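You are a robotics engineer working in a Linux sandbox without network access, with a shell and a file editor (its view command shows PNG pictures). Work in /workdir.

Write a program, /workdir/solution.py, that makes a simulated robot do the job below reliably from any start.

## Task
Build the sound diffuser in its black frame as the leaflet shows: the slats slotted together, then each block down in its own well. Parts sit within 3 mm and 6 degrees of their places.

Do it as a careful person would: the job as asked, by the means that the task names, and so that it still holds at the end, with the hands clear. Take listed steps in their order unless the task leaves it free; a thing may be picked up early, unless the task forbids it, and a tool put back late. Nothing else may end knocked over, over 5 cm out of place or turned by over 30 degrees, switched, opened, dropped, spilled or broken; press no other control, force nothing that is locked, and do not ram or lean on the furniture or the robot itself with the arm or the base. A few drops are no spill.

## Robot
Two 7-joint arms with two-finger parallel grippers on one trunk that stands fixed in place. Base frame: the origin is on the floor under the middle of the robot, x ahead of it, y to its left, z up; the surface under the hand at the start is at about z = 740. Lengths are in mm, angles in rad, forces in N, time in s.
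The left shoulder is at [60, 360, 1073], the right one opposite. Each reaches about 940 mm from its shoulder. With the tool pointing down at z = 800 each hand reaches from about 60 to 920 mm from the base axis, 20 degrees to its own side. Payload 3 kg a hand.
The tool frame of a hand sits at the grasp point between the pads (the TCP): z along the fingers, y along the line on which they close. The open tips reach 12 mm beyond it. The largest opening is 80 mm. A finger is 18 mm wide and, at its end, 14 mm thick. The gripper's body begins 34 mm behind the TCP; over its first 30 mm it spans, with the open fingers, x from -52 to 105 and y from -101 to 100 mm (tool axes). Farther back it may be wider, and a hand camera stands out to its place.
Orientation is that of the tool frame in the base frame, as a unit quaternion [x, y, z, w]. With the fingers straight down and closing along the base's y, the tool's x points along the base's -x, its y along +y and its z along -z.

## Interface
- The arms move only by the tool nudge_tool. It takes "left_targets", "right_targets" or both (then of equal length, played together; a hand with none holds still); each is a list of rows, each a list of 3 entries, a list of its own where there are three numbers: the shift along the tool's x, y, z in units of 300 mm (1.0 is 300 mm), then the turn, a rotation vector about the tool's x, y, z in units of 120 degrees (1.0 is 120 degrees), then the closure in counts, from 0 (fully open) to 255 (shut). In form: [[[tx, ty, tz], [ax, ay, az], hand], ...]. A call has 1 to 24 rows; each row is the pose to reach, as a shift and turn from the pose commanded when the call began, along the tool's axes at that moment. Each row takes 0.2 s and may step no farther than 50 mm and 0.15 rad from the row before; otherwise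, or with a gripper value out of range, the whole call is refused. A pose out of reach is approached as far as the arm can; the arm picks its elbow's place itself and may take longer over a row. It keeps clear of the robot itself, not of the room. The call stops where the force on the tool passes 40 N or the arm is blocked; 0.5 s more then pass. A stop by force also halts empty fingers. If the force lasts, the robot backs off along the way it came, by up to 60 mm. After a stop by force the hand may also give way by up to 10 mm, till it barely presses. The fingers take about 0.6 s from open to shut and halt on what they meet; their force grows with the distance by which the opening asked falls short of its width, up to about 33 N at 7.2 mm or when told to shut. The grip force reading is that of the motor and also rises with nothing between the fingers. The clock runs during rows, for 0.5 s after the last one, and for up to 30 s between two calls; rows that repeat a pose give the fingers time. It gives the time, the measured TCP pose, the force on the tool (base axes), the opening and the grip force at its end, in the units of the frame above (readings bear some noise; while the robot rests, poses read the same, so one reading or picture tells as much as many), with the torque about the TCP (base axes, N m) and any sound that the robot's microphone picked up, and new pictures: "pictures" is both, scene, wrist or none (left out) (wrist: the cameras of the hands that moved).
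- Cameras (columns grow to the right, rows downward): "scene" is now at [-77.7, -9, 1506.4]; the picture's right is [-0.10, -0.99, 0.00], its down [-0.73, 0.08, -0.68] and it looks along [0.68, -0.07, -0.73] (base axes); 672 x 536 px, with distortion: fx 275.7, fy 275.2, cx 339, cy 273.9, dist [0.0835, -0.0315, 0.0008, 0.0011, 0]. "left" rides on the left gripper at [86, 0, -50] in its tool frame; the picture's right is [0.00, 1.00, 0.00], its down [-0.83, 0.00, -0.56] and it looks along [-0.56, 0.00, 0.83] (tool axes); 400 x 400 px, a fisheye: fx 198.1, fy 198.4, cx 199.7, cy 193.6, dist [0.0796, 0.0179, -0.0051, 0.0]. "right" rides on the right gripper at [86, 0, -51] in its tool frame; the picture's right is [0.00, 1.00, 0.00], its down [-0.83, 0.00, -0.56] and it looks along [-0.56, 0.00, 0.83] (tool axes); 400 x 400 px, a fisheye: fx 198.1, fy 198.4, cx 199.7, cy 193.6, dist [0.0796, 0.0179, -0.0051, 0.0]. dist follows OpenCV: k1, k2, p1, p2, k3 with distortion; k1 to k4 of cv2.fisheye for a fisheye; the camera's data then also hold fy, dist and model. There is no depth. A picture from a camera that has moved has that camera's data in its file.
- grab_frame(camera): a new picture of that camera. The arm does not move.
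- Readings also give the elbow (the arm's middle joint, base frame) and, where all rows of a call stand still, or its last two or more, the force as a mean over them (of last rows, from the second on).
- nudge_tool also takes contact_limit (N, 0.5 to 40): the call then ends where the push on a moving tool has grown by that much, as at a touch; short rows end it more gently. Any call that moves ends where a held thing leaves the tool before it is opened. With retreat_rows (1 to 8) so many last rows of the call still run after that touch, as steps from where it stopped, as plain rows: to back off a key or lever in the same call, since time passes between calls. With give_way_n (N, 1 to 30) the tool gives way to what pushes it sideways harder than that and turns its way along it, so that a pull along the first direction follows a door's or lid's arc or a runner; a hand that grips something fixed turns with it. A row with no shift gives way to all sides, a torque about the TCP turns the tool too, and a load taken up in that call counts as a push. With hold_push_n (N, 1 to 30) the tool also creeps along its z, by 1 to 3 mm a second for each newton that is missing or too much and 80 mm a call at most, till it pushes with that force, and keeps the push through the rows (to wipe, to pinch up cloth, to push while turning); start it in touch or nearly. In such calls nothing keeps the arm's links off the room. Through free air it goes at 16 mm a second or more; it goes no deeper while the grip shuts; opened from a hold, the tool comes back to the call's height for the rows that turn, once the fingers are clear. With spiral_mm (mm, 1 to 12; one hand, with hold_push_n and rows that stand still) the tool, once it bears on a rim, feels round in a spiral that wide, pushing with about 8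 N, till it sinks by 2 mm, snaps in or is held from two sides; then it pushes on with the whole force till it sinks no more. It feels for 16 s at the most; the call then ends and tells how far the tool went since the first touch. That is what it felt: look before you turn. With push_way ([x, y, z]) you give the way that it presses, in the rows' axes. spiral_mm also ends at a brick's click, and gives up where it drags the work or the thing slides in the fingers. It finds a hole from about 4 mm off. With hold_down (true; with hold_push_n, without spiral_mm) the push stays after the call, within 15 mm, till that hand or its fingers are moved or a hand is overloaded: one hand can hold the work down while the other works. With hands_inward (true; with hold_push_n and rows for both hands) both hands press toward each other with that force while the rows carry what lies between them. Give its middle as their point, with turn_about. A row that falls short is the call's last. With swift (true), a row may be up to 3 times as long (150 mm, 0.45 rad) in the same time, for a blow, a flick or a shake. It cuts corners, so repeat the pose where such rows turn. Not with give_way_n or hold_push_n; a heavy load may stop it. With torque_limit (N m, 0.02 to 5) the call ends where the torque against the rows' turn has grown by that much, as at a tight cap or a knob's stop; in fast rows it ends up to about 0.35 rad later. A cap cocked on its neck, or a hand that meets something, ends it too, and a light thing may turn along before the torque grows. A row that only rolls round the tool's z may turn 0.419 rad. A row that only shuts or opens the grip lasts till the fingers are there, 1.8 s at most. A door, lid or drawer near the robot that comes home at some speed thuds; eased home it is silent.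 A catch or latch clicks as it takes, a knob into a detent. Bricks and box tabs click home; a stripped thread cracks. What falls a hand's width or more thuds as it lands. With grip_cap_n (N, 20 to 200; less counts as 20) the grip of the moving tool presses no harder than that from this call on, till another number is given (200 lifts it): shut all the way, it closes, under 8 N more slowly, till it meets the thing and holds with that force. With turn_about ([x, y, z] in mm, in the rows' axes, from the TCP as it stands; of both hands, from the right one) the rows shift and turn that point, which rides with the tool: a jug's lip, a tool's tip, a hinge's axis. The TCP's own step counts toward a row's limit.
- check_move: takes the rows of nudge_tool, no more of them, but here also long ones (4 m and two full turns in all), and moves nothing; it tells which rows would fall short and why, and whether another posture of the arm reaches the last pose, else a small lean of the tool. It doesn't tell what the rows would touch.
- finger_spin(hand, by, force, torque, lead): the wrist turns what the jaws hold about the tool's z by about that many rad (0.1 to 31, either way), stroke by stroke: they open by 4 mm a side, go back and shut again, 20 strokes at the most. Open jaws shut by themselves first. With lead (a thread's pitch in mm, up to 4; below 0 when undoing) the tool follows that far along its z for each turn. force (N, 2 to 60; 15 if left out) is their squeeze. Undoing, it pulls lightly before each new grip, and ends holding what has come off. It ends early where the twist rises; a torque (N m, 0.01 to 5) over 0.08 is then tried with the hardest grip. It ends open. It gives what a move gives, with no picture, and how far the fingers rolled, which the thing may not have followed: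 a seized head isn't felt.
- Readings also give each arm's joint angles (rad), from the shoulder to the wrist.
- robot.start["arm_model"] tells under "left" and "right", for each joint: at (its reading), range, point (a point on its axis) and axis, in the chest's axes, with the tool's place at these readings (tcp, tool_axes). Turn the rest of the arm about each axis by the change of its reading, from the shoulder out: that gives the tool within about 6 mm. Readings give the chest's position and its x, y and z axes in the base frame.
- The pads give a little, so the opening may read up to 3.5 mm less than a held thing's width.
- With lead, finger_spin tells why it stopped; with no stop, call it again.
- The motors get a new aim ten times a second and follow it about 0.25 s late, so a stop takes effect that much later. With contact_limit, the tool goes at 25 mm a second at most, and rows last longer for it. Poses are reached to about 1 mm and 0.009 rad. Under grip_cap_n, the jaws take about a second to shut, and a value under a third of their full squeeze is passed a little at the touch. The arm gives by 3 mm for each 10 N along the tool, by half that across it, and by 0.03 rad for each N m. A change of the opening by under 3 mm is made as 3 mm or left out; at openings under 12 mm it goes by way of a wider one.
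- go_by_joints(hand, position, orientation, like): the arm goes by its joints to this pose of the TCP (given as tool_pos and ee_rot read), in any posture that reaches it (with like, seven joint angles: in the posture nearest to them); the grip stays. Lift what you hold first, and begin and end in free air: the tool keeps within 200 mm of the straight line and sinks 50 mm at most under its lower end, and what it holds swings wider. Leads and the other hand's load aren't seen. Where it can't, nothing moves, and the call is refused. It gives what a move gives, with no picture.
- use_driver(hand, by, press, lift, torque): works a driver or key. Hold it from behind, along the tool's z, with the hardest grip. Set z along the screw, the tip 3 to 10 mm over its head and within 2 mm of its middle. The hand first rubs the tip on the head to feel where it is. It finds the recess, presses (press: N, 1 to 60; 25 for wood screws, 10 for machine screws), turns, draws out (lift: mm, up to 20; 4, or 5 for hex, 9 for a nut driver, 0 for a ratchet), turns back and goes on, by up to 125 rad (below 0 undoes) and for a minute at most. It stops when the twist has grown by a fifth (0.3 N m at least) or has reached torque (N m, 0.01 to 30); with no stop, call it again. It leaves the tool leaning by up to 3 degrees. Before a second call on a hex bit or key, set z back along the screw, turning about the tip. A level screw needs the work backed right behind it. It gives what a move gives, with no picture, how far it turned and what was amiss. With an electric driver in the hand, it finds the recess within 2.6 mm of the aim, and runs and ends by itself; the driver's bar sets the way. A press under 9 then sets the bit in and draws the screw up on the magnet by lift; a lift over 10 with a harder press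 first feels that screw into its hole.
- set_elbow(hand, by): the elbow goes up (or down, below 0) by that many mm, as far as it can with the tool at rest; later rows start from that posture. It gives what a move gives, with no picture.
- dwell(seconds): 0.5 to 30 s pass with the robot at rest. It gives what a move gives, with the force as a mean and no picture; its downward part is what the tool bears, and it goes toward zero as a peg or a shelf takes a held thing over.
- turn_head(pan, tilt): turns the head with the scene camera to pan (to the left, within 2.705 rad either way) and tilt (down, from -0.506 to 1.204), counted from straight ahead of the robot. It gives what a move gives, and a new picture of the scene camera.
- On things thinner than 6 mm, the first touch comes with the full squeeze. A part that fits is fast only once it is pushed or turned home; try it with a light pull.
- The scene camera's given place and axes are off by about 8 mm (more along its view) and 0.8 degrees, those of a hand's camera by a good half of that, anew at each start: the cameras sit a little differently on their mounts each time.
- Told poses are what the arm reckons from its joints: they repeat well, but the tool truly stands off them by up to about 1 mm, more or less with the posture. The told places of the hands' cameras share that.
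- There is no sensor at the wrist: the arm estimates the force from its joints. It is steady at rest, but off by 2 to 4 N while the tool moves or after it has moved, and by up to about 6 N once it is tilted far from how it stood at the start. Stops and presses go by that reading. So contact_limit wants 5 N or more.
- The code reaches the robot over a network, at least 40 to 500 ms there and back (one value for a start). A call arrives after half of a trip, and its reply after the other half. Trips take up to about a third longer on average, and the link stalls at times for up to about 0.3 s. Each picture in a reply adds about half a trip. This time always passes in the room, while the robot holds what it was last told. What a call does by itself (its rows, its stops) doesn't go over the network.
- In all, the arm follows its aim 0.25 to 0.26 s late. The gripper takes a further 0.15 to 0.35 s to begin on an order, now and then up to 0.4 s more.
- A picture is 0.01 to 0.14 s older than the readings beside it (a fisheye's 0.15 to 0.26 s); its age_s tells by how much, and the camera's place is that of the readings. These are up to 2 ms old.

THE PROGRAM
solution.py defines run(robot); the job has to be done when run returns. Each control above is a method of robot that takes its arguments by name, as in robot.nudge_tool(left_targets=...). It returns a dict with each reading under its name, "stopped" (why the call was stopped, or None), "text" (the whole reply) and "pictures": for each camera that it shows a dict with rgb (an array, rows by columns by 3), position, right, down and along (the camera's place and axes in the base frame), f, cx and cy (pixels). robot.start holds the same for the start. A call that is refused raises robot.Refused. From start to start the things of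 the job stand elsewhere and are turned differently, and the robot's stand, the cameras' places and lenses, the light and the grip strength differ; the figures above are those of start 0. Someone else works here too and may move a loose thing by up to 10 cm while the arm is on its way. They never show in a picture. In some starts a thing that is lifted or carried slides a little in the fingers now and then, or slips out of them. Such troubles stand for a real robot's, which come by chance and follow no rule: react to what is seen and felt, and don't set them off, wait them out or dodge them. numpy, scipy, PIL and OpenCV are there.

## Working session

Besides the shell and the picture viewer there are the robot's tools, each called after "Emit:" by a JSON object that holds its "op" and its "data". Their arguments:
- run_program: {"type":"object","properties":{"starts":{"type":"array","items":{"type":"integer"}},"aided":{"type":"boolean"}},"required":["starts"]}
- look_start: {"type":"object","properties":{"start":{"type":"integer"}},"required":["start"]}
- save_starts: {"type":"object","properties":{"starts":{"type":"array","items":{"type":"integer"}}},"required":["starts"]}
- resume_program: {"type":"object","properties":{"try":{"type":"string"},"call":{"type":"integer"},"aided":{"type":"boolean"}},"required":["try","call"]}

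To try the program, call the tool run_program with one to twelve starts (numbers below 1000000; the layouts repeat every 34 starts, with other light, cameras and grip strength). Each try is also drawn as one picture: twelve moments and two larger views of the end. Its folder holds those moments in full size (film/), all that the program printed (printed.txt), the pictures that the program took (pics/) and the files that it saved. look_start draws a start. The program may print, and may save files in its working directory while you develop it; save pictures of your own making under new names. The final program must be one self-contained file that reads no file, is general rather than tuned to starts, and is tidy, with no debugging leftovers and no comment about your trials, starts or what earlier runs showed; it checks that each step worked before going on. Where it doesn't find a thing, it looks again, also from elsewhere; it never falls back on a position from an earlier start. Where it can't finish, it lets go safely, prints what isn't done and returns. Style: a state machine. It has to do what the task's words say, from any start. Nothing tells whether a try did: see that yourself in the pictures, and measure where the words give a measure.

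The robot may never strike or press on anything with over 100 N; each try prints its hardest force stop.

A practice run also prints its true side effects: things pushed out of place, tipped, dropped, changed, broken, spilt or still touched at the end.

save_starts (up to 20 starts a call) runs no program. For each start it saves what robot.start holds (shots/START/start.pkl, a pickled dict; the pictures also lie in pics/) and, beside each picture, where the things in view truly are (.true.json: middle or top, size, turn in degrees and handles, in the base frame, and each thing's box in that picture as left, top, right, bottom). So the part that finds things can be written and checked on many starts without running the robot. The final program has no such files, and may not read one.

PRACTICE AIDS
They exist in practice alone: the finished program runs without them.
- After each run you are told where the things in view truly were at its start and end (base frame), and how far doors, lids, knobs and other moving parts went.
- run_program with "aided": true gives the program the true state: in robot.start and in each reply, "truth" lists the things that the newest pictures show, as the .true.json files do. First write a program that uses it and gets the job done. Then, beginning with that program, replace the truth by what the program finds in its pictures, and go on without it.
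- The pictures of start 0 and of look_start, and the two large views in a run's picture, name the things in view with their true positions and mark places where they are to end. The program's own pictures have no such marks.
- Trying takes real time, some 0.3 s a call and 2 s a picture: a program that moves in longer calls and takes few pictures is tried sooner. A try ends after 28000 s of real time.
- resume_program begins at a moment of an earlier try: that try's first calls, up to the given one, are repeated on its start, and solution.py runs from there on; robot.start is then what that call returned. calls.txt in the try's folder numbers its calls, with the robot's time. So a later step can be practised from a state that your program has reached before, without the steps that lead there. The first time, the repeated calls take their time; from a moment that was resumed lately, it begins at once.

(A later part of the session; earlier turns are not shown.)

```bash
cd /workdir && wc -l src/*.py tmp/dev.py && cat tmp/build.sh && cat src/a_model.py
```

```text
  282 src/a_model.py
  335 src/b_vision.py
  154 src/c_arm.py
  236 src/d_bench.py
  247 src/e_plan.py
  352 src/f_job.py
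   91 tmp/dev.py
 1697 total
cd /workdir; cat src/[a-f]_*.py > tmp/S.py
if [ "$1" = clean ]; then cp tmp/S.py solution.py; else cat tmp/S.py tmp/dev.py > solution.py; fi
python3 -c "import ast;ast.parse(open('solution.py').read())"; python3 -m pyflakes tmp/S.py 2>/dev/null; wc -l solution.py
"""Build the sound diffuser that the leaflet shows.

Every thing on the table is modelled as a few boxes. The hand cameras are calibrated on the black
frame, and the parts are located by fitting the edges of their models to the pictures. A state
machine (class Job) then brings one part after the other to its place and checks it there.
Lengths are in mm and poses are 4 x 4 matrices in the base frame, unless something else is said.
"""
import itertools
from collections import Counter
from dataclasses import dataclass, replace
from enum import Enum, auto

import cv2
import numpy as np
from scipy.spatial.transform import Rotation

# ---------------------------------------------------------------------------------------------
# Poses
# ---------------------------------------------------------------------------------------------

DEGREE = np.pi / 180


def shift(x=0.0, y=0.0, z=0.0):
    pose = np.eye(4)
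    pose[:3, 3] = x, y, z
    return pose


def turn(x=0.0, y=0.0, z=0.0):
    """The pose that turns by this rotation vector."""
    pose = np.eye(4)
    pose[:3, :3] = cv2.Rodrigues(np.array([x, y, z], float))[0]
    return pose


def step(six):
    """The pose for a shift and a rotation vector."""
    return shift(*six[:3]) @ turn(*six[3:])


def inverse(pose):
    back = np.eye(4)
    back[:3, :3] = pose[:3, :3].T
    back[:3, 3] = -pose[:3, :3].T @ pose[:3, 3]
    return back


def carry(pose, points):
    return np.asarray(points, float) @ pose[:3, :3].T + pose[:3, 3]


def rotation_vector(pose):
    return Rotation.from_matrix(pose[:3, :3]).as_rotvec()


def distance(a, b):
    return float(np.linalg.norm(a[:3, 3] - b[:3, 3]))


def angle(a, b):
    return float(np.linalg.norm(rotation_vector(inverse(a) @ b)))


def level(pose, height):
    """The pose at this height, with nothing but its yaw."""
    return shift(pose[0, 3], pose[1, 3], height) @ turn(z=np.arctan2(pose[1, 0], pose[0, 0]))


def unit(vectors):
    return vectors / (np.linalg.norm(vectors, axis=-1, keepdims=True) + 1e-12)


DOWN = turn(y=np.pi)                # the tool with its fingers straight down

# ---------------------------------------------------------------------------------------------
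# The things
# ---------------------------------------------------------------------------------------------

TABLE = 740.0
TRAY = 4.0                          # a tray's floor over the table
FLOOR, RIM = 18.0, 33.0             # the frame's floor and the top of its walls, over the table
PITCH = 45.0                        # from well to well
SLAT_HEIGHT = 28.0

# The leaflet's view from above, with the frame's yellow tab at the bottom, and its steps.
WELLS = (("green", "white", "brown", "orange", "green"),
         ("orange", "brown", None, "green", "white"),
         ("white", "orange", "white", "brown", "orange"))
STEPS = ("long slat", "short slat", "white block", "orange block", "green block", "brown block")


class Shape:
    """A union of boxes, with sample points on its outer edges and on its faces."""

    def __init__(self, colour, boxes, spacing=4.0):
        self.colour = colour
        self.boxes = np.array(boxes, float).reshape(-1, 3, 2).transpose(0, 2, 1)   # box, end, axis
        self.hull = np.array([[self.boxes[:, 0].min(0), self.boxes[:, 1].max(0)]])
        self.size = self.hull[0, 1] - self.hull[0, 0]
        self.corners = np.array(list(itertools.product(*self.hull[0].T)))
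        edges, faces = [], []
        for box in self.boxes:
            size, axes = box[1] - box[0], np.eye(3)
            for i, j, k in ((0, 1, 2), (1, 2, 0), (2, 0, 1)):
                for sj, sk in itertools.product((-1, 1), repeat=2):
                    a, b = sj * axes[j], sk * axes[k]
                    for t in self._spread(size[i], spacing):
                        point = box.mean(0) + t * axes[i] + (a + b) * size / 2
                        if not self._inside(point + 0.1 * np.array([a - b, b - a, a + b])).any():
                            edges.append((point, axes[i], a, b, -b * size, -a * size))
                for side, s, t in itertools.product((-1, 1), self._spread(size[j], 2.5 * spacing),
                                                    self._spread(size[k], 2.5 * spacing)):
                    normal = side * axes[i]
                    point = box.mean(0) + normal * size / 2 + s * axes[j] + t * axes[k]
                    if not self._inside(point[None] + 0.1 * normal)[0]:
                        faces.append((point, normal))
        # An edge sample: point, tangent, the normals of its two faces, the ways across these faces.
        self.edges = np.array(edges).transpose(1, 0, 2)
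        self.faces = np.array(faces).transpose(1, 0, 2)

    @staticmethod
    def _spread(length, spacing):
        count = max(int(length / spacing), 2)
        return ((np.arange(count) + 0.5) / count - 0.5) * max(length - 2.0, 2.0)

    def _inside(self, points):
        points = points[:, None]
        return ((points >= self.boxes[:, 0]) & (points <= self.boxes[:, 1])).all(2).any(1)


def teeth(half_length, slots):
    """The stretches of a bar that lie between its slots."""
    slot = 6.6
    cuts = [(i - (slots - 1) / 2) * PITCH + side * slot / 2 for i in range(slots) for side in (-1, 1)]
    ends = [-half_length, *cuts, half_length]
    return list(zip(ends[::2], ends[1::2]))


def slat_shape(length, slots, slots_up):
    half, upper, lower = length / 2, (0, SLAT_HEIGHT / 2), (-SLAT_HEIGHT / 2, 0)
    back, comb = (lower, upper) if slots_up else (upper, lower)
    return Shape("wood", [((-half, half), (-2.5, 2.5), back)]
                 + [(tooth, (-2.5, 2.5), comb) for tooth in teeth(half, slots)])


def block_shape(colour, height):
    return Shape(colour, [((-19, 19), (-19, 19), (-height / 2, height / 2))])


def frame_shape():
    """The origin lies under the frame's middle, and x points away from the yellow tab."""
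    wall = (FLOOR, RIM)
    boxes = [((-77.5, 77.5), (-122.5, 122.5), (0, FLOOR))]
    for side in (-1, 1):
        def span(a, b):
            return sorted((side * a, side * b))
        boxes += [(span(71, 77.5), (-122.5, 122.5), wall), ((-71, 71), span(116, 122.5), wall)]
        boxes += [(span(65, 71), tooth, wall) for tooth in teeth(116, 4)]
        boxes += [(tooth, span(110, 116), wall) for tooth in teeth(65, 2)]
    return Shape("black", boxes, spacing=5.0)


SHAPES = {"frame": frame_shape(),
          "leaflet": Shape("white", [((0, 10), (-210, 210), (0, 310))], spacing=50.0),
          "long slat": slat_shape(231, 4, slots_up=True),
          "short slat": slat_shape(141, 2, slots_up=False),
          "white block": block_shape("white", 45),
          "orange block": block_shape("orange", 65),
          "green block": block_shape("green", 85),
          "brown block": block_shape("brown", 105)}


UPRIGHT = np.eye(4)


def lying(kind):
    """The turn that lays a part on its side, with its length along x."""
    return turn(x=np.pi / 2) if kind.endswith("slat") else turn(y=np.pi / 2)


def extent(kind, rest):
    """A part's length, width and height when it is upright or lying."""
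    return np.round(np.abs(rest[:3, :3]) @ SHAPES[kind].size)


@dataclass(eq=False)
class Body:
    kind: str
    pose: np.ndarray

    @property
    def shape(self):
        return SHAPES[self.kind]

    @property
    def is_slat(self):
        return self.kind.endswith("slat")

    @property
    def corners(self):
        return carry(self.pose, self.shape.corners)

    @property
    def solids(self):
        return solids(self.pose, self.shape.boxes)

    @property
    def is_upright(self):
        return bool(abs(self.pose[2, 2]) > 0.7)

    def equal_poses(self):
        """All poses that describe the part as it stands."""
        if self.is_slat:
            return [self.pose, self.pose @ turn(z=np.pi)]
        return [self.pose @ turn(x=flip) @ turn(z=k * np.pi / 2) for flip in (0, np.pi) for k in range(4)]


@dataclass(eq=False)
class Seat:
    """A place in the frame, with its pose in the frame's axes and the part that sits there."""
    kind: str
    name: str
    pose: np.ndarray
    part: Body = None


def make_seats():
    def seat(kind, name, x, y, yaw=0.0):
        return Seat(kind, f"{kind}, {name}", shift(x, y, FLOOR + SHAPES[kind].size[2] / 2) @ turn(z=yaw))

    seats = [seat("long slat", f"row {i + 1}", (0.5 - i) * PITCH, 0, np.pi / 2) for i in range(2)]
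    seats += [seat("short slat", f"column {j + 1}", 0, (1.5 - j) * PITCH) for j in range(4)]
    seats += [seat(f"{colour} block", f"row {i + 1}, column {j + 1}", (1 - i) * PITCH, (2 - j) * PITCH)
              for i, row in enumerate(WELLS) for j, colour in enumerate(row) if colour]
    return sorted(seats, key=lambda s: STEPS.index(s.kind))


def hand_boxes(opening):
    """The hand in its tool frame: first the fingers (6 boxes), then its body (3), then the rest."""
    boxes = []
    for width, (near, far), reach in ((9, (0, 14), (-9, 12)), (10, (7, 22), (-23, -9)),
                                      (11, (11, 26), (-34, -23))):
        boxes += [((-width, width), sorted((side * (opening / 2 + near), side * (opening / 2 + far))), reach)
                  for side in (-1, 1)]
    boxes += [((-19, 19), (-101, 101), (-50, -34)), ((-26, 26), (-103, 103), (-72, -50)),
              ((-33, 33), (-104, 104), (-125, -72)),
              ((-52, -26), (-22, 22), (-90, -50)),          # connector
              ((68, 105), (-15, 15), (-70, -31)),           # camera
              ((26, 80), (-8, 8), (-95, -52)),              # its bracket
              ((-58, 58), (-58, 58), (-265, -125))]         # wrist
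    return np.array(boxes, float).transpose(0, 2, 1)


def crosses(start, ends, boxes, margin=0.0):
    """Which of the lines from start to ends pass through one of the boxes?"""
    way = ends - start
    way = np.where(np.abs(way) < 1e-9, 1e-9, way)[:, None]
    a, b = (boxes[:, 0] - margin - start) / way, (boxes[:, 1] + margin - start) / way
    enter, leave = np.minimum(a, b).max(2), np.maximum(a, b).min(2)
    return ((enter < leave) & (enter < 1) & (leave > 0)).any(1)


def solids(pose, boxes):
    """Boxes at a pose, as rows of centre, three axes and half sizes."""
    rows = np.empty((len(boxes), 5, 3))
    rows[:, 0], rows[:, 1:4] = carry(pose, boxes.mean(1)), pose[:3, :3].T
    rows[:, 4] = (boxes[:, 1] - boxes[:, 0]) / 2
    return rows


def gaps(a, b):
    """For each pair of solids a lower bound of their distance, below 0 if they may overlap."""
    between = b[None, :, 0] - a[:, None, 0]
    cosines = np.abs(np.einsum("aik,bjk->abij", a[:, 1:4], b[:, 1:4]))
    along_a = (np.abs(np.einsum("aik,abk->abi", a[:, 1:4], between))
               - a[:, None, 4] - np.einsum("abij,bj->abi", cosines, b[:, 4]))
    along_b = (np.abs(np.einsum("bjk,abk->abj", b[:, 1:4], between))
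               - b[None, :, 4] - np.einsum("abij,ai->abj", cosines, a[:, 4]))
    return np.maximum(along_a.max(2), along_b.max(2))
```

```bash
cd /workdir && cat src/b_vision.py src/c_arm.py
```

```text
# ---------------------------------------------------------------------------------------------
# Pictures
# ---------------------------------------------------------------------------------------------

# Colours relative to the table top: log(red / green) and log(blue / green) with their spreads,
# and the range of the log brightness.
COLOURS = {"wood": (0.01, -0.03, 0.04, 0.06, -1.3, 0.6),
           "white": (-0.075, 0.10, 0.025, 0.04, -0.75, 0.6),
           "grey": (-0.13, 0.25, 0.035, 0.05, -0.4, 0.7),
           "black": (-0.13, 0.26, 0.04, 0.06, -2.8, -0.65),
           "orange": (0.44, -0.39, 0.09, 0.12, -1.6, 0.2),
           "green": (-0.52, -0.07, 0.14, 0.11, -2.0, -0.2),
           "brown": (0.16, 0.02, 0.06, 0.07, -2.0, -0.5),
           "yellow": (0.10, -0.85, 0.08, 0.25, -1.0, 0.3)}
# What a colour may pass for on a side face, which is lit by its surroundings.
SHADED = {"white": (("wood", 0.7),), "wood": (("brown", 0.4),)}
TABLE_RGB = np.array([170.0, 148.0, 113.0], np.float32)
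NOISE_FLOOR = 10.0


def log_colour(rgb):
    logs = np.log(np.maximum(rgb, 0) + NOISE_FLOOR)
    return np.stack([logs[..., 0] - logs[..., 1], logs[..., 2] - logs[..., 1], logs.mean(-1)], -1)


def colour_shares(rgb):
    """For each colour, the probability that a pixel has it."""
    u, v, light = np.moveaxis(log_colour(cv2.GaussianBlur(rgb, (0, 0), 0.7)) - log_colour(TABLE_RGB), -1, 0)
    odds = {}
    for name, (u0, v0, du, dv, darkest, brightest) in COLOURS.items():
        beyond = (light - np.clip(light, darkest, brightest)) / 0.08
        odds[name] = (1 + (((u - u0) / du) ** 2 + ((v - v0) / dv) ** 2 + beyond ** 2) / 8) ** -5
    total = sum(odds.values()) + 1e-4
    return {name: (value / total).astype(np.float32) for name, value in odds.items()}


def sample(image, pixels):
    """The image's values at pixels (... x 2), and 0 beyond its border."""
    flat = pixels.reshape(-1, 2).astype(np.float32)
    padded = np.resize(flat, (len(flat) // 1024 + 1, 1024, 2))
    values = cv2.remap(image, padded, None, cv2.INTER_LINEAR).reshape(-1, *image.shape[2:])
    return values[:len(flat)].reshape(pixels.shape[:-1] + image.shape[2:])


class Camera:
    """A hand's camera. Its mount leads from its told pose to its true one."""

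    def __init__(self):
        self.mount, self.table_colours = np.eye(4), []

    def balanced(self, rgb, clear):
        """The picture, scaled so that the table top has its standard colour."""
        pixels = cv2.blur(rgb, (3, 3))[::3, ::3][clear[::3, ::3] > 0]
        tints, lit = log_colour(pixels)[:, :2], pixels.mean(1) > 60
        table = np.median(self.table_colours, 0) if self.table_colours else TABLE_RGB
        for spread in (0.05, 0.04) if self.table_colours else (0.12, 0.09, 0.07, 0.05, 0.04, 0.04):
            weights = lit * np.exp(-0.5 * (((tints - log_colour(table)[:2]) / [0.6 * spread, spread]) ** 2).sum(1))
            table = (weights @ pixels + table) / (weights.sum() + 1)
        self.table_colours.append(table * TABLE_RGB.mean() / table.mean())
        gain = TABLE_RGB / np.median(self.table_colours, 0) * TABLE_RGB.mean() / table.mean()
        return rgb * gain.astype(np.float32)


class View:
    """A fisheye picture of a hand's camera, taken with the tool at rest."""

    def __init__(self, picture, camera, tool, opening):
        self.camera, self.tool = camera, tool
        self.told = shift(*picture["position"])
        self.told[:3, :3] = Rotation.from_matrix(
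            np.array([picture["right"], picture["down"], picture["along"]]).T).as_matrix()
        self.focal = np.array([picture["f"], picture["fy"]])
        self.centre = np.array([picture["cx"], picture["cy"]])
        self.lens = np.array(picture["dist"], float)
        self.clear = self._clear_pixels(picture["rgb"], opening)
        self.rgb = camera.balanced(picture["rgb"].astype(np.float32), self.clear)
        self.shares = colour_shares(self.rgb)

    @property
    def pose(self):
        return self.told @ self.camera.mount

    def project(self, points):
        local = carry(inverse(self.pose), points)
        radius = np.hypot(local[..., 0], local[..., 1]) + 1e-9
        theta = np.minimum(np.arctan2(radius, local[..., 2]), 1.5)
        bent = theta * (1 + theta ** 2 * np.polyval(self.lens[::-1], theta ** 2))
        return local[..., :2] * (bent / radius)[..., None] * self.focal + self.centre

    def _clear_pixels(self, rgb, opening):
        """1 where the picture shows neither the hand itself nor the rim of the lens."""
        height, width = rgb.shape[:2]
        grid = np.stack(np.meshgrid(np.arange(1.5, width, 4), np.arange(1.5, height, 4)), -1)
        bent = (grid - self.centre) / self.focal
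        thetas = np.linspace(0, 1.5, 100)
        theta = np.interp(np.linalg.norm(bent, axis=-1),
                          thetas * (1 + thetas ** 2 * np.polyval(self.lens[::-1], thetas ** 2)), thetas)
        rays = np.dstack([unit(bent) * np.sin(theta)[..., None], np.cos(theta)]).reshape(-1, 3)
        in_tool = inverse(self.tool) @ self.pose
        covered = crosses(in_tool[:3, 3], carry(in_tool, 300 * rays), hand_boxes(opening)[:9], margin=1.0)
        clear = cv2.resize((~covered).reshape(grid.shape[:2]).astype(np.uint8), (width, height),
                           interpolation=cv2.INTER_NEAREST)
        columns, rows = np.meshgrid(np.arange(width), np.arange(height))
        clear &= np.hypot(columns - self.centre[0], rows - self.centre[1]) < 0.59 * width
        return cv2.erode(clear, np.ones((5, 5), np.uint8), borderValue=0).astype(np.float32)

    def sees(self, body, points, others):
        """Which of these points of the body are in plain sight?"""
        seen = sample(self.clear, self.project(points)) > 0.5
        for other in [body] + [o for o in others if o is not body]:
            if seen.any():
                back = inverse(other.pose)
                boxes = other.shape.boxes if other is body or other.kind == "frame" else other.shape.hull
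                margin = -0.1 if other is body else -0.6 if other.kind == "frame" or other.is_slat else 1.0
                seen[seen] = ~crosses(carry(back, self.pose[:3, 3]), carry(back, points[seen]), boxes, margin)
        return seen


# ---------------------------------------------------------------------------------------------
# Fitting models to pictures
# ---------------------------------------------------------------------------------------------

class Matches:
    """The edge samples of a body that a view shows, each with the picture's best edge near it."""

    def __init__(self, view, body, others, reach):
        self.view, self.body = view, body
        point = carry(body.pose, body.shape.edges[0])
        tangent, first, second, over_first, over_second = body.shape.edges[1:] @ body.pose[:3, :3].T
        to_eye = view.pose[:3, 3] - point
        faces_eye = np.array([(to_eye * first).sum(1) > 0, (to_eye * second).sum(1) > 0])
        pixel = view.project(point)
        along = view.project(point + 0.5 * tangent) - pixel
        across = unit(along)[:, ::-1] * [1, -1]
        across *= np.sign(((view.project(point + first + second) - pixel) * across).sum(1))[:, None]
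        face_widths = [np.abs(((view.project(point + over) - pixel) * across).sum(1))
                       for over in (over_first, over_second)]
        crease = faces_eye.all(0)
        keep = faces_eye.any(0) & ~(crease & (np.minimum(*face_widths) < 3.0))
        keep &= np.abs((unit(to_eye) * tangent).sum(1)) < 0.97
        keep[keep] = view.sees(body, point[keep], others)

        self.points, self.across, self.crease = body.shape.edges[0][keep], across[keep], crease[keep]
        self.crosswise = body.shape.edges[1][keep, 0] == 0
        # Edges seen end-on have little say, and so have light sides, which fade into their shadow.
        faded = (np.maximum(first, second)[keep, 2] < 0.5) & (body.shape.colour in SHADED)
        self.votes = np.linalg.norm(np.cross(unit(to_eye), tangent), axis=1)[keep] * np.where(faded, 0.4, 1)
        self.scale = view.focal[0] / np.linalg.norm(to_eye[keep], axis=1)            # pixels per mm
        self.offsets, self.strengths = self._search(pixel[keep], unit(along[keep]), reach)
        self.targets = pixel[keep] + self.across * self.offsets[:, None]
        self.weights = np.clip(self.strengths / 0.45, 0, 1) ** 2 * np.clip(self.scale, 0.4, 1.5)

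    def _search(self, pixel, along, reach):
        """Offset and strength of the best edge across each sample. It has the body's colour inside."""
        offsets = np.arange(-reach - 2.5, reach + 2.6, 0.5)
        line = pixel[:, None] + self.across[:, None] * offsets[None, :, None]
        band = line[None] + along[None, :, None] * np.arange(-1.0, 1.1)[:, None, None, None]
        rgb = sample(self.view.rgb, band).mean(0)
        colour = self.body.shape.colour
        own = sum(weight * sample(self.view.shares[name], band).mean(0)
                  for name, weight in ((colour, 1), *SHADED.get(colour, ())))
        clear = sample(self.view.clear, line)[:, 4:-4]
        rise = np.linalg.norm(rgb[:, 6:-2] - rgb[:, 2:-6], axis=2)
        contrast = rise / (np.linalg.norm(rgb[:, 4:-4], axis=2) + 40)
        inside, outside = own[:, :-8], own[:, 8:]
        fitting = np.where(self.crease[:, None], np.minimum(inside, outside),
                           inside * (1 + 0.6 * np.maximum(inside - outside, 0)))
        strength = (np.sqrt(contrast) * (0.15 + fitting) * clear)[:, 1:-1]
        before, at, after = rise[:, :-2], rise[:, 1:-1], rise[:, 2:]
        strength *= (at >= before) & (at > after)
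        offsets = offsets[5:-5]
        best = np.arange(len(pixel)), (strength * np.exp(-(offsets / reach) ** 2)).argmax(1)
        refined = (before - after)[best] / np.minimum(2 * (before - 2 * at + after)[best], -1e-6)
        return offsets[best[1]] + 0.5 * np.clip(refined, -0.5, 0.5), strength[best]

    def errors(self):
        pixel = self.view.project(carry(self.body.pose, self.points))
        return ((pixel - self.targets) * self.across).sum(1)

    def agreeing(self):
        """Which samples have a real edge where the model says? The table's grain is none for a slat."""
        faintest = 0.32 if self.body.is_slat else 0.2
        return (self.strengths > faintest) & (np.abs(self.errors()) < np.maximum(1.0, 0.6 * self.scale))


def fit(views, bodies, others, place, spreads, reaches):
    """Move things by place(x) until the bodies' edges lie on those of the views.

    spreads are the standard deviations of x beforehand, and reaches the distances in pixels within
    which edges are sought, round by round. Gives the last matches.
    """
    spreads = np.asarray(spreads, float)
    x = np.zeros(len(spreads))                      # in units of the spreads
    for reach in reaches:
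        place(x * spreads)
        matches = [Matches(view, body, others, reach) for view in views for body in bodies]
        weights = np.concatenate([m.weights for m in matches])

        def errors(at):
            place(at * spreads)
            return np.concatenate([m.errors() for m in matches])

        error = errors(x)
        slopes = np.array([(errors(x + 0.01 * e) - error) / 0.01 for e in np.eye(len(x))]).T
        change = np.zeros(len(x))
        for tolerance in np.geomspace(reach, max(reach / 5, 0.5), 6):
            trust = weights / (1 + ((error + slopes @ change) / tolerance) ** 2) ** 2
            known = slopes.T @ (slopes * trust[:, None]) + np.eye(len(x))
            change = -np.linalg.solve(known, slopes.T @ (trust * error) + x)
        x += change
    place(x * spreads)
    return matches


def support(matches):
    """The share of the edge samples that the pictures bear out."""
    votes, agreeing = np.hstack([(m.votes, m.agreeing()) for m in matches])
    return votes @ agreeing / (votes.sum() + 5)


def crosswise_support(matches):
    """The same for ends and slots, which tell a slat from any other long edge."""
    votes, agreeing = np.hstack([(m.votes * m.crosswise, m.agreeing()) for m in matches])
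    return (votes @ agreeing + 6) / (votes.sum() + 6)


def adjust(views, bodies, others, spreads, reaches, axes=None):
    """Fit bodies that move as one, along and about the given axes. Gives the matches."""
    axes = shift(*bodies[0].pose[:3, 3]) if axes is None else axes
    in_axes = [inverse(axes) @ body.pose for body in bodies]

    def place(x):
        moved = axes @ step(x)
        for body, pose in zip(bodies, in_axes):
            body.pose = moved @ pose

    return fit(views, bodies, others, place, spreads, reaches)


def nearest(views, body):
    """Up to three views that show the body best."""
    nearness = [sample(view.clear, view.project(body.corners)).mean() / distance(body.pose, view.pose)
                for view in views]
    return [views[i] for i in np.argsort(nearness)[::-1][:3] if nearness[i] >= 0.55 * max(nearness)]


def coverage(views, body, others):
    """The share of the body's visible faces that shows its colour, and the share that is visible."""
    point, normal = carry(body.pose, body.shape.faces[0]), body.shape.faces[1] @ body.pose[:3, :3].T
    coloured = seen = facing = 1e-9
    for view in views:
        weights = np.maximum((unit(view.pose[:3, 3] - point) * normal).sum(1) - 0.15, 0)
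        if body.shape.colour in SHADED:
            weights *= np.maximum(normal[:, 2], 0.05)
        facing += weights.sum()
        weights *= view.sees(body, point, others)
        seen += weights.sum()
        coloured += weights @ sample(view.shares[body.shape.colour], view.project(point))
    return coloured / seen, seen / facing


# ---------------------------------------------------------------------------------------------
# Finding things anywhere
# ---------------------------------------------------------------------------------------------

class Plan:
    """What the views show on a level plane, as square maps with x down the rows and y across."""
    CELL = 1.6

    def __init__(self, views, middle, radius, height):
        self.views, self.middle = views, np.asarray(middle, float)
        self.half = int(radius / self.CELL)
        ticks = np.arange(-self.half, self.half + 1) * self.CELL
        x, y = np.meshgrid(self.middle[0] + ticks, self.middle[1] + ticks, indexing="ij")
        points = np.stack([x, y, np.full_like(x, height)], -1)
        self.pixels = [view.project(points) for view in views]
        self.weights = []
        for view, pixels in zip(views, self.pixels):
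            steepness = np.maximum(unit(view.pose[:3, 3] - points)[..., 2], 0)
            self.weights.append(sample(view.clear, pixels) * steepness.astype(np.float32) ** 4)
        self.total = sum(self.weights) + 0.005

    def _mean(self, maps):
        return sum(m * w for m, w in zip(maps, self.weights)) / self.total

    def share(self, colour):
        return self._mean(sample(v.shares[colour], p) for v, p in zip(self.views, self.pixels))

    def edges(self):
        """The edges' strength (0 to 1) times cosine and sine of twice their normal's angle."""
        cosines, sines = [], []
        for view, pixels in zip(self.views, self.pixels):
            image = cv2.GaussianBlur(log_colour(sample(view.rgb, pixels)), (0, 0), 0.7)
            dx, dy = np.gradient(image, self.CELL, axis=(0, 1))
            strength = (dx * dx + dy * dy).sum(2) + 0.02 ** 2
            cosines.append((dx * dx - dy * dy).sum(2) / strength)
            sines.append((2 * dx * dy).sum(2) / strength)
        return self._mean(cosines), self._mean(sines)

    def rectangles(self, colour, length, width, count):
        """The best rectangles of this size and colour, as score, x, y and yaw."""
        own, (cosine, sine) = self.share(colour), self.edges()
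        rows, columns = max(round(length / self.CELL), 1), max(round(width / self.CELL), 1)
        period = np.pi / 2 if length == width else np.pi
        found = []
        for yaw in np.linspace(0, period, int(period * length / 5), endpoint=False):
            matrix = cv2.getRotationMatrix2D((self.half, self.half), np.degrees(yaw), 1)

            def turned(image):
                return cv2.warpAffine(image.astype(np.float32), matrix, image.shape,
                                      flags=cv2.INTER_LINEAR | cv2.WARP_INVERSE_MAP)

            def weaker(image, dx, dy):
                return np.minimum(*[cv2.warpAffine(image, np.float32([[1, 0, s * dy], [0, 1, s * dx]]), image.shape)
                                    for s in (-0.5 / self.CELL, 0.5 / self.CELL)])

            edge = turned(cosine * np.cos(2 * yaw) + sine * np.sin(2 * yaw))
            ends = weaker(cv2.blur(edge, (columns | 1, 1)), length, 0)
            sides = weaker(cv2.blur(-edge, (1, rows | 1)), 0, width)
            end_share = max(width / (length + width), 0.15)
            score = (np.maximum(end_share * ends + (1 - end_share) * sides, 0)
                     * cv2.blur(turned(own), (max(columns - 2, 1) | 1, (rows - 2) | 1)))
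            for row, column in np.argwhere((score == cv2.dilate(score, np.ones((7, 7)))) & (score > 0.12)):
                offset = turn(z=yaw)[:2, :2] @ [row - self.half, column - self.half] * self.CELL
                found.append((float(score[row, column]), *(self.middle + offset), yaw))
        best = []
        for one in sorted(found, reverse=True):
            spots = [turn(z=-yaw)[:2, :2] @ [one[1] - x, one[2] - y] for _, x, y, yaw in best]
            if all(abs(a) > 0.4 * length or abs(b) > max(0.4 * width, 6) for a, b in spots):
                best.append(one)
                if len(best) == count:
                    break
        return best


# ---------------------------------------------------------------------------------------------
# The arms
# ---------------------------------------------------------------------------------------------

class Dropped(Exception):
    """The held part has left the fingers."""


class Blocked(Exception):
    """The arm has not got where it was sent."""


class Arm:
    """One arm with its hand and camera. aim is the tool's commanded pose, and pose its measured one."""
    REACH, HAND, WRIST_OFFSET = 719.0, 207.0, 88.0      # shoulder to wrist, and from there to the TCP
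    YAW_RANGE = 145 * DEGREE
    ROWS = 22

    def __init__(self, robot, name):
        self.robot, self.name, self.camera = robot, name, Camera()
        self.side = 1 if name == "left" else -1
        self.shoulder = np.add(robot.start["chest position"], robot.start["arm_model"][name]["point"][0])
        self.home = shift(400, 440 * self.side, 1020) @ DOWN
        self._read(robot.start)
        self.aim, self.opening = self.pose, 80.0
        self.posture = robot.start[f"{name}_joint angles"]

    def _read(self, reply):
        self.reply = reply
        self.pose = shift(*reply[f"{self.name}_tool_pos"])
        self.pose[:3, :3] = Rotation.from_quat(reply[f"{self.name}_ee_rot"]).as_matrix()
        self.width = reply[f"{self.name}_gripper_width"]

    def _easiest_yaw(self, pose):
        x, y = (pose[:3, 3] - self.HAND * pose[:3, 2] - self.shoulder)[:2]
        return np.arctan2(y, x) - self.side * np.pi / 4

    def _split(self, pose):
        """Position, yaw (as the wrist has to wind to it) and lean of a tool pose."""
        upright = pose @ DOWN
        yaw = np.arctan2(upright[1, 0] - upright[0, 1], upright[0, 0] + upright[1, 1])
        yaw += 2 * np.pi * np.round((self._easiest_yaw(pose) - yaw) / (2 * np.pi))
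        return np.array([*pose[:3, 3], yaw, *rotation_vector(turn(z=-yaw) @ upright)[:2]])

    def spare_reach(self, pose):
        """By how many mm the arm could stretch farther; below 0 for a pose that it cannot take."""
        way = pose[:3, 3] - self.HAND * pose[:3, 2] - self.shoulder
        along = way @ pose[:3, 2]
        spare = self.REACH - np.hypot(along, np.linalg.norm(way - along * pose[:3, 2]) - self.WRIST_OFFSET)
        winding = abs(self._split(pose)[3] - self._easiest_yaw(pose))
        return min(spare, 2 * (self.YAW_RANGE - winding) / DEGREE + 12, np.hypot(*way[:2]) - 200)

    def winding(self, start, end):
        """How far the wrist has to turn from start to end."""
        return abs(self._split(end)[3] - self._split(start)[3])

    def between(self, start, end, row=45.0, row_turn=0.13):
        """The poses that lead from start to end, the end included."""
        a, b = self._split(start), self._split(end)
        count = int(max(distance(start, end) / row, (abs(b[3] - a[3]) + np.hypot(*(b - a)[4:])) / row_turn)) + 1
        return [shift(*v[:3]) @ turn(z=v[3]) @ turn(*v[4:]) @ DOWN for v in np.linspace(a, b, count + 1)[1:]]

    def _rows(self, poses):
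        rows, rotation = [], np.zeros(3)
        for pose in poses:
            way = inverse(self.aim) @ pose
            short = rotation_vector(way)
            rotation = min((short, short - 2 * np.pi * unit(short)), key=lambda r: np.linalg.norm(r - rotation))
            rows.append([(way[:3, 3] / 300).tolist(), (rotation / (120 * DEGREE)).tolist(),
                         round(255 * (1 - float(self.opening) / 80))])
        return {f"{self.name}_targets": rows}

    def can_pass(self, waypoints):
        """Does the robot itself find these poses in reach, one after the other?"""
        poses = [pose for start, end in zip((self.aim, *waypoints), waypoints)
                 for pose in self.between(start, end, row=400, row_turn=1.0)]
        try:
            return "fall short" not in self.robot.check_move(**self._rows(poses[-24:]))["text"]
        except self.robot.Refused:
            return False

    def _play(self, poses, **options):
        """One call. Tells whether its contact limit has ended it."""
        self._read(self.robot.nudge_tool(**self._rows(poses), **options))
        stopped = self.reply["stopped"]
        if not stopped:
            self.aim = poses[-1]
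            return False
        if "as much as was asked" in stopped:
            line = [pose for start, end in zip((self.aim, *poses), poses)
                    for pose in self.between(start, end, row=0.3, row_turn=0.003)]
            self.aim = min(line, key=lambda pose: distance(pose, self.pose) + 100 * angle(pose, self.pose))
            return True
        self.aim = self.pose
        if "left the tool" in stopped:
            raise Dropped("the part has slipped from the fingers")
        raise Blocked(f"the {self.name} arm was {stopped}")

    def _make_good(self, **options):
        """In free air the readings tell whether the reckoned aim still holds, since rows are relative."""
        target, error = self.aim, inverse(self.aim) @ self.pose
        if distance(target, self.pose) < 2.5 and angle(target, self.pose) < 0.02:
            self.aim = target @ step(0.25 * np.append(error[:3, 3], rotation_vector(error)))
            return
        self.aim = self.pose
        self._play(self.between(self.aim, target)[:self.ROWS - 3] + [target] * 3, **options)
        if distance(target, self.pose) > 4 or angle(target, self.pose) > 0.05:
            self.aim = self.pose
            raise Blocked(f"the {self.name} arm falls short")

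    def follow(self, poses, touch=None, picture=False):
        """Move through these rows. Tells whether a push of touch newtons has ended the move."""
        for first in range(0, len(poses), self.ROWS):
            batch, options = poses[first:first + self.ROWS], {"contact_limit": touch} if touch else {}
            if picture and first + self.ROWS >= len(poses):
                options["pictures"] = "wrist"
            length = distance(self.aim, batch[-1])
            if self._play(batch, **options):
                return True
            if not touch and length > 15:
                self._make_good(**options)
        return False

    def move(self, *waypoints, row=45.0, touch=None, picture=False):
        """Move straight from waypoint to waypoint, and come to rest before a picture."""
        poses = []
        for start, end in zip((self.aim, *waypoints), waypoints):
            poses += poses[-1:] + self.between(start, end, row)
        return self.follow(poses + poses[-1:] * 3 * picture, touch, picture)

    @property
    def elbow_drift(self):
        """How far the elbow has swung out of the upright plane through shoulder and wrist."""
        x, y = unit((self.pose[:3, 3] - self.HAND * self.pose[:3, 2] - self.shoulder)[:2])
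        return abs((self.reply[f"{self.name}_elbow"] - self.shoulder) @ [-y, x, 0])

    def go_home(self):
        """Park beside the work, with the elbow up again."""
        self.move(self.home)
        if self.elbow_drift > 60:
            self._read(self.robot.go_by_joints(hand=self.name, position=self.home[:3, 3].tolist(),
                                               orientation=[0.0, 1.0, 0.0, 0.0], like=self.posture))
            self.aim = self.pose

    def set_opening(self, opening):
        self.opening = opening
        self.follow([self.aim] * 2)

    def view(self):
        """What the camera shows now."""
        pictures = self.reply.get("pictures") or self.robot.grab_frame(camera=self.name)["pictures"]
        return View(pictures[self.name], self.camera, self.pose, self.width)
```

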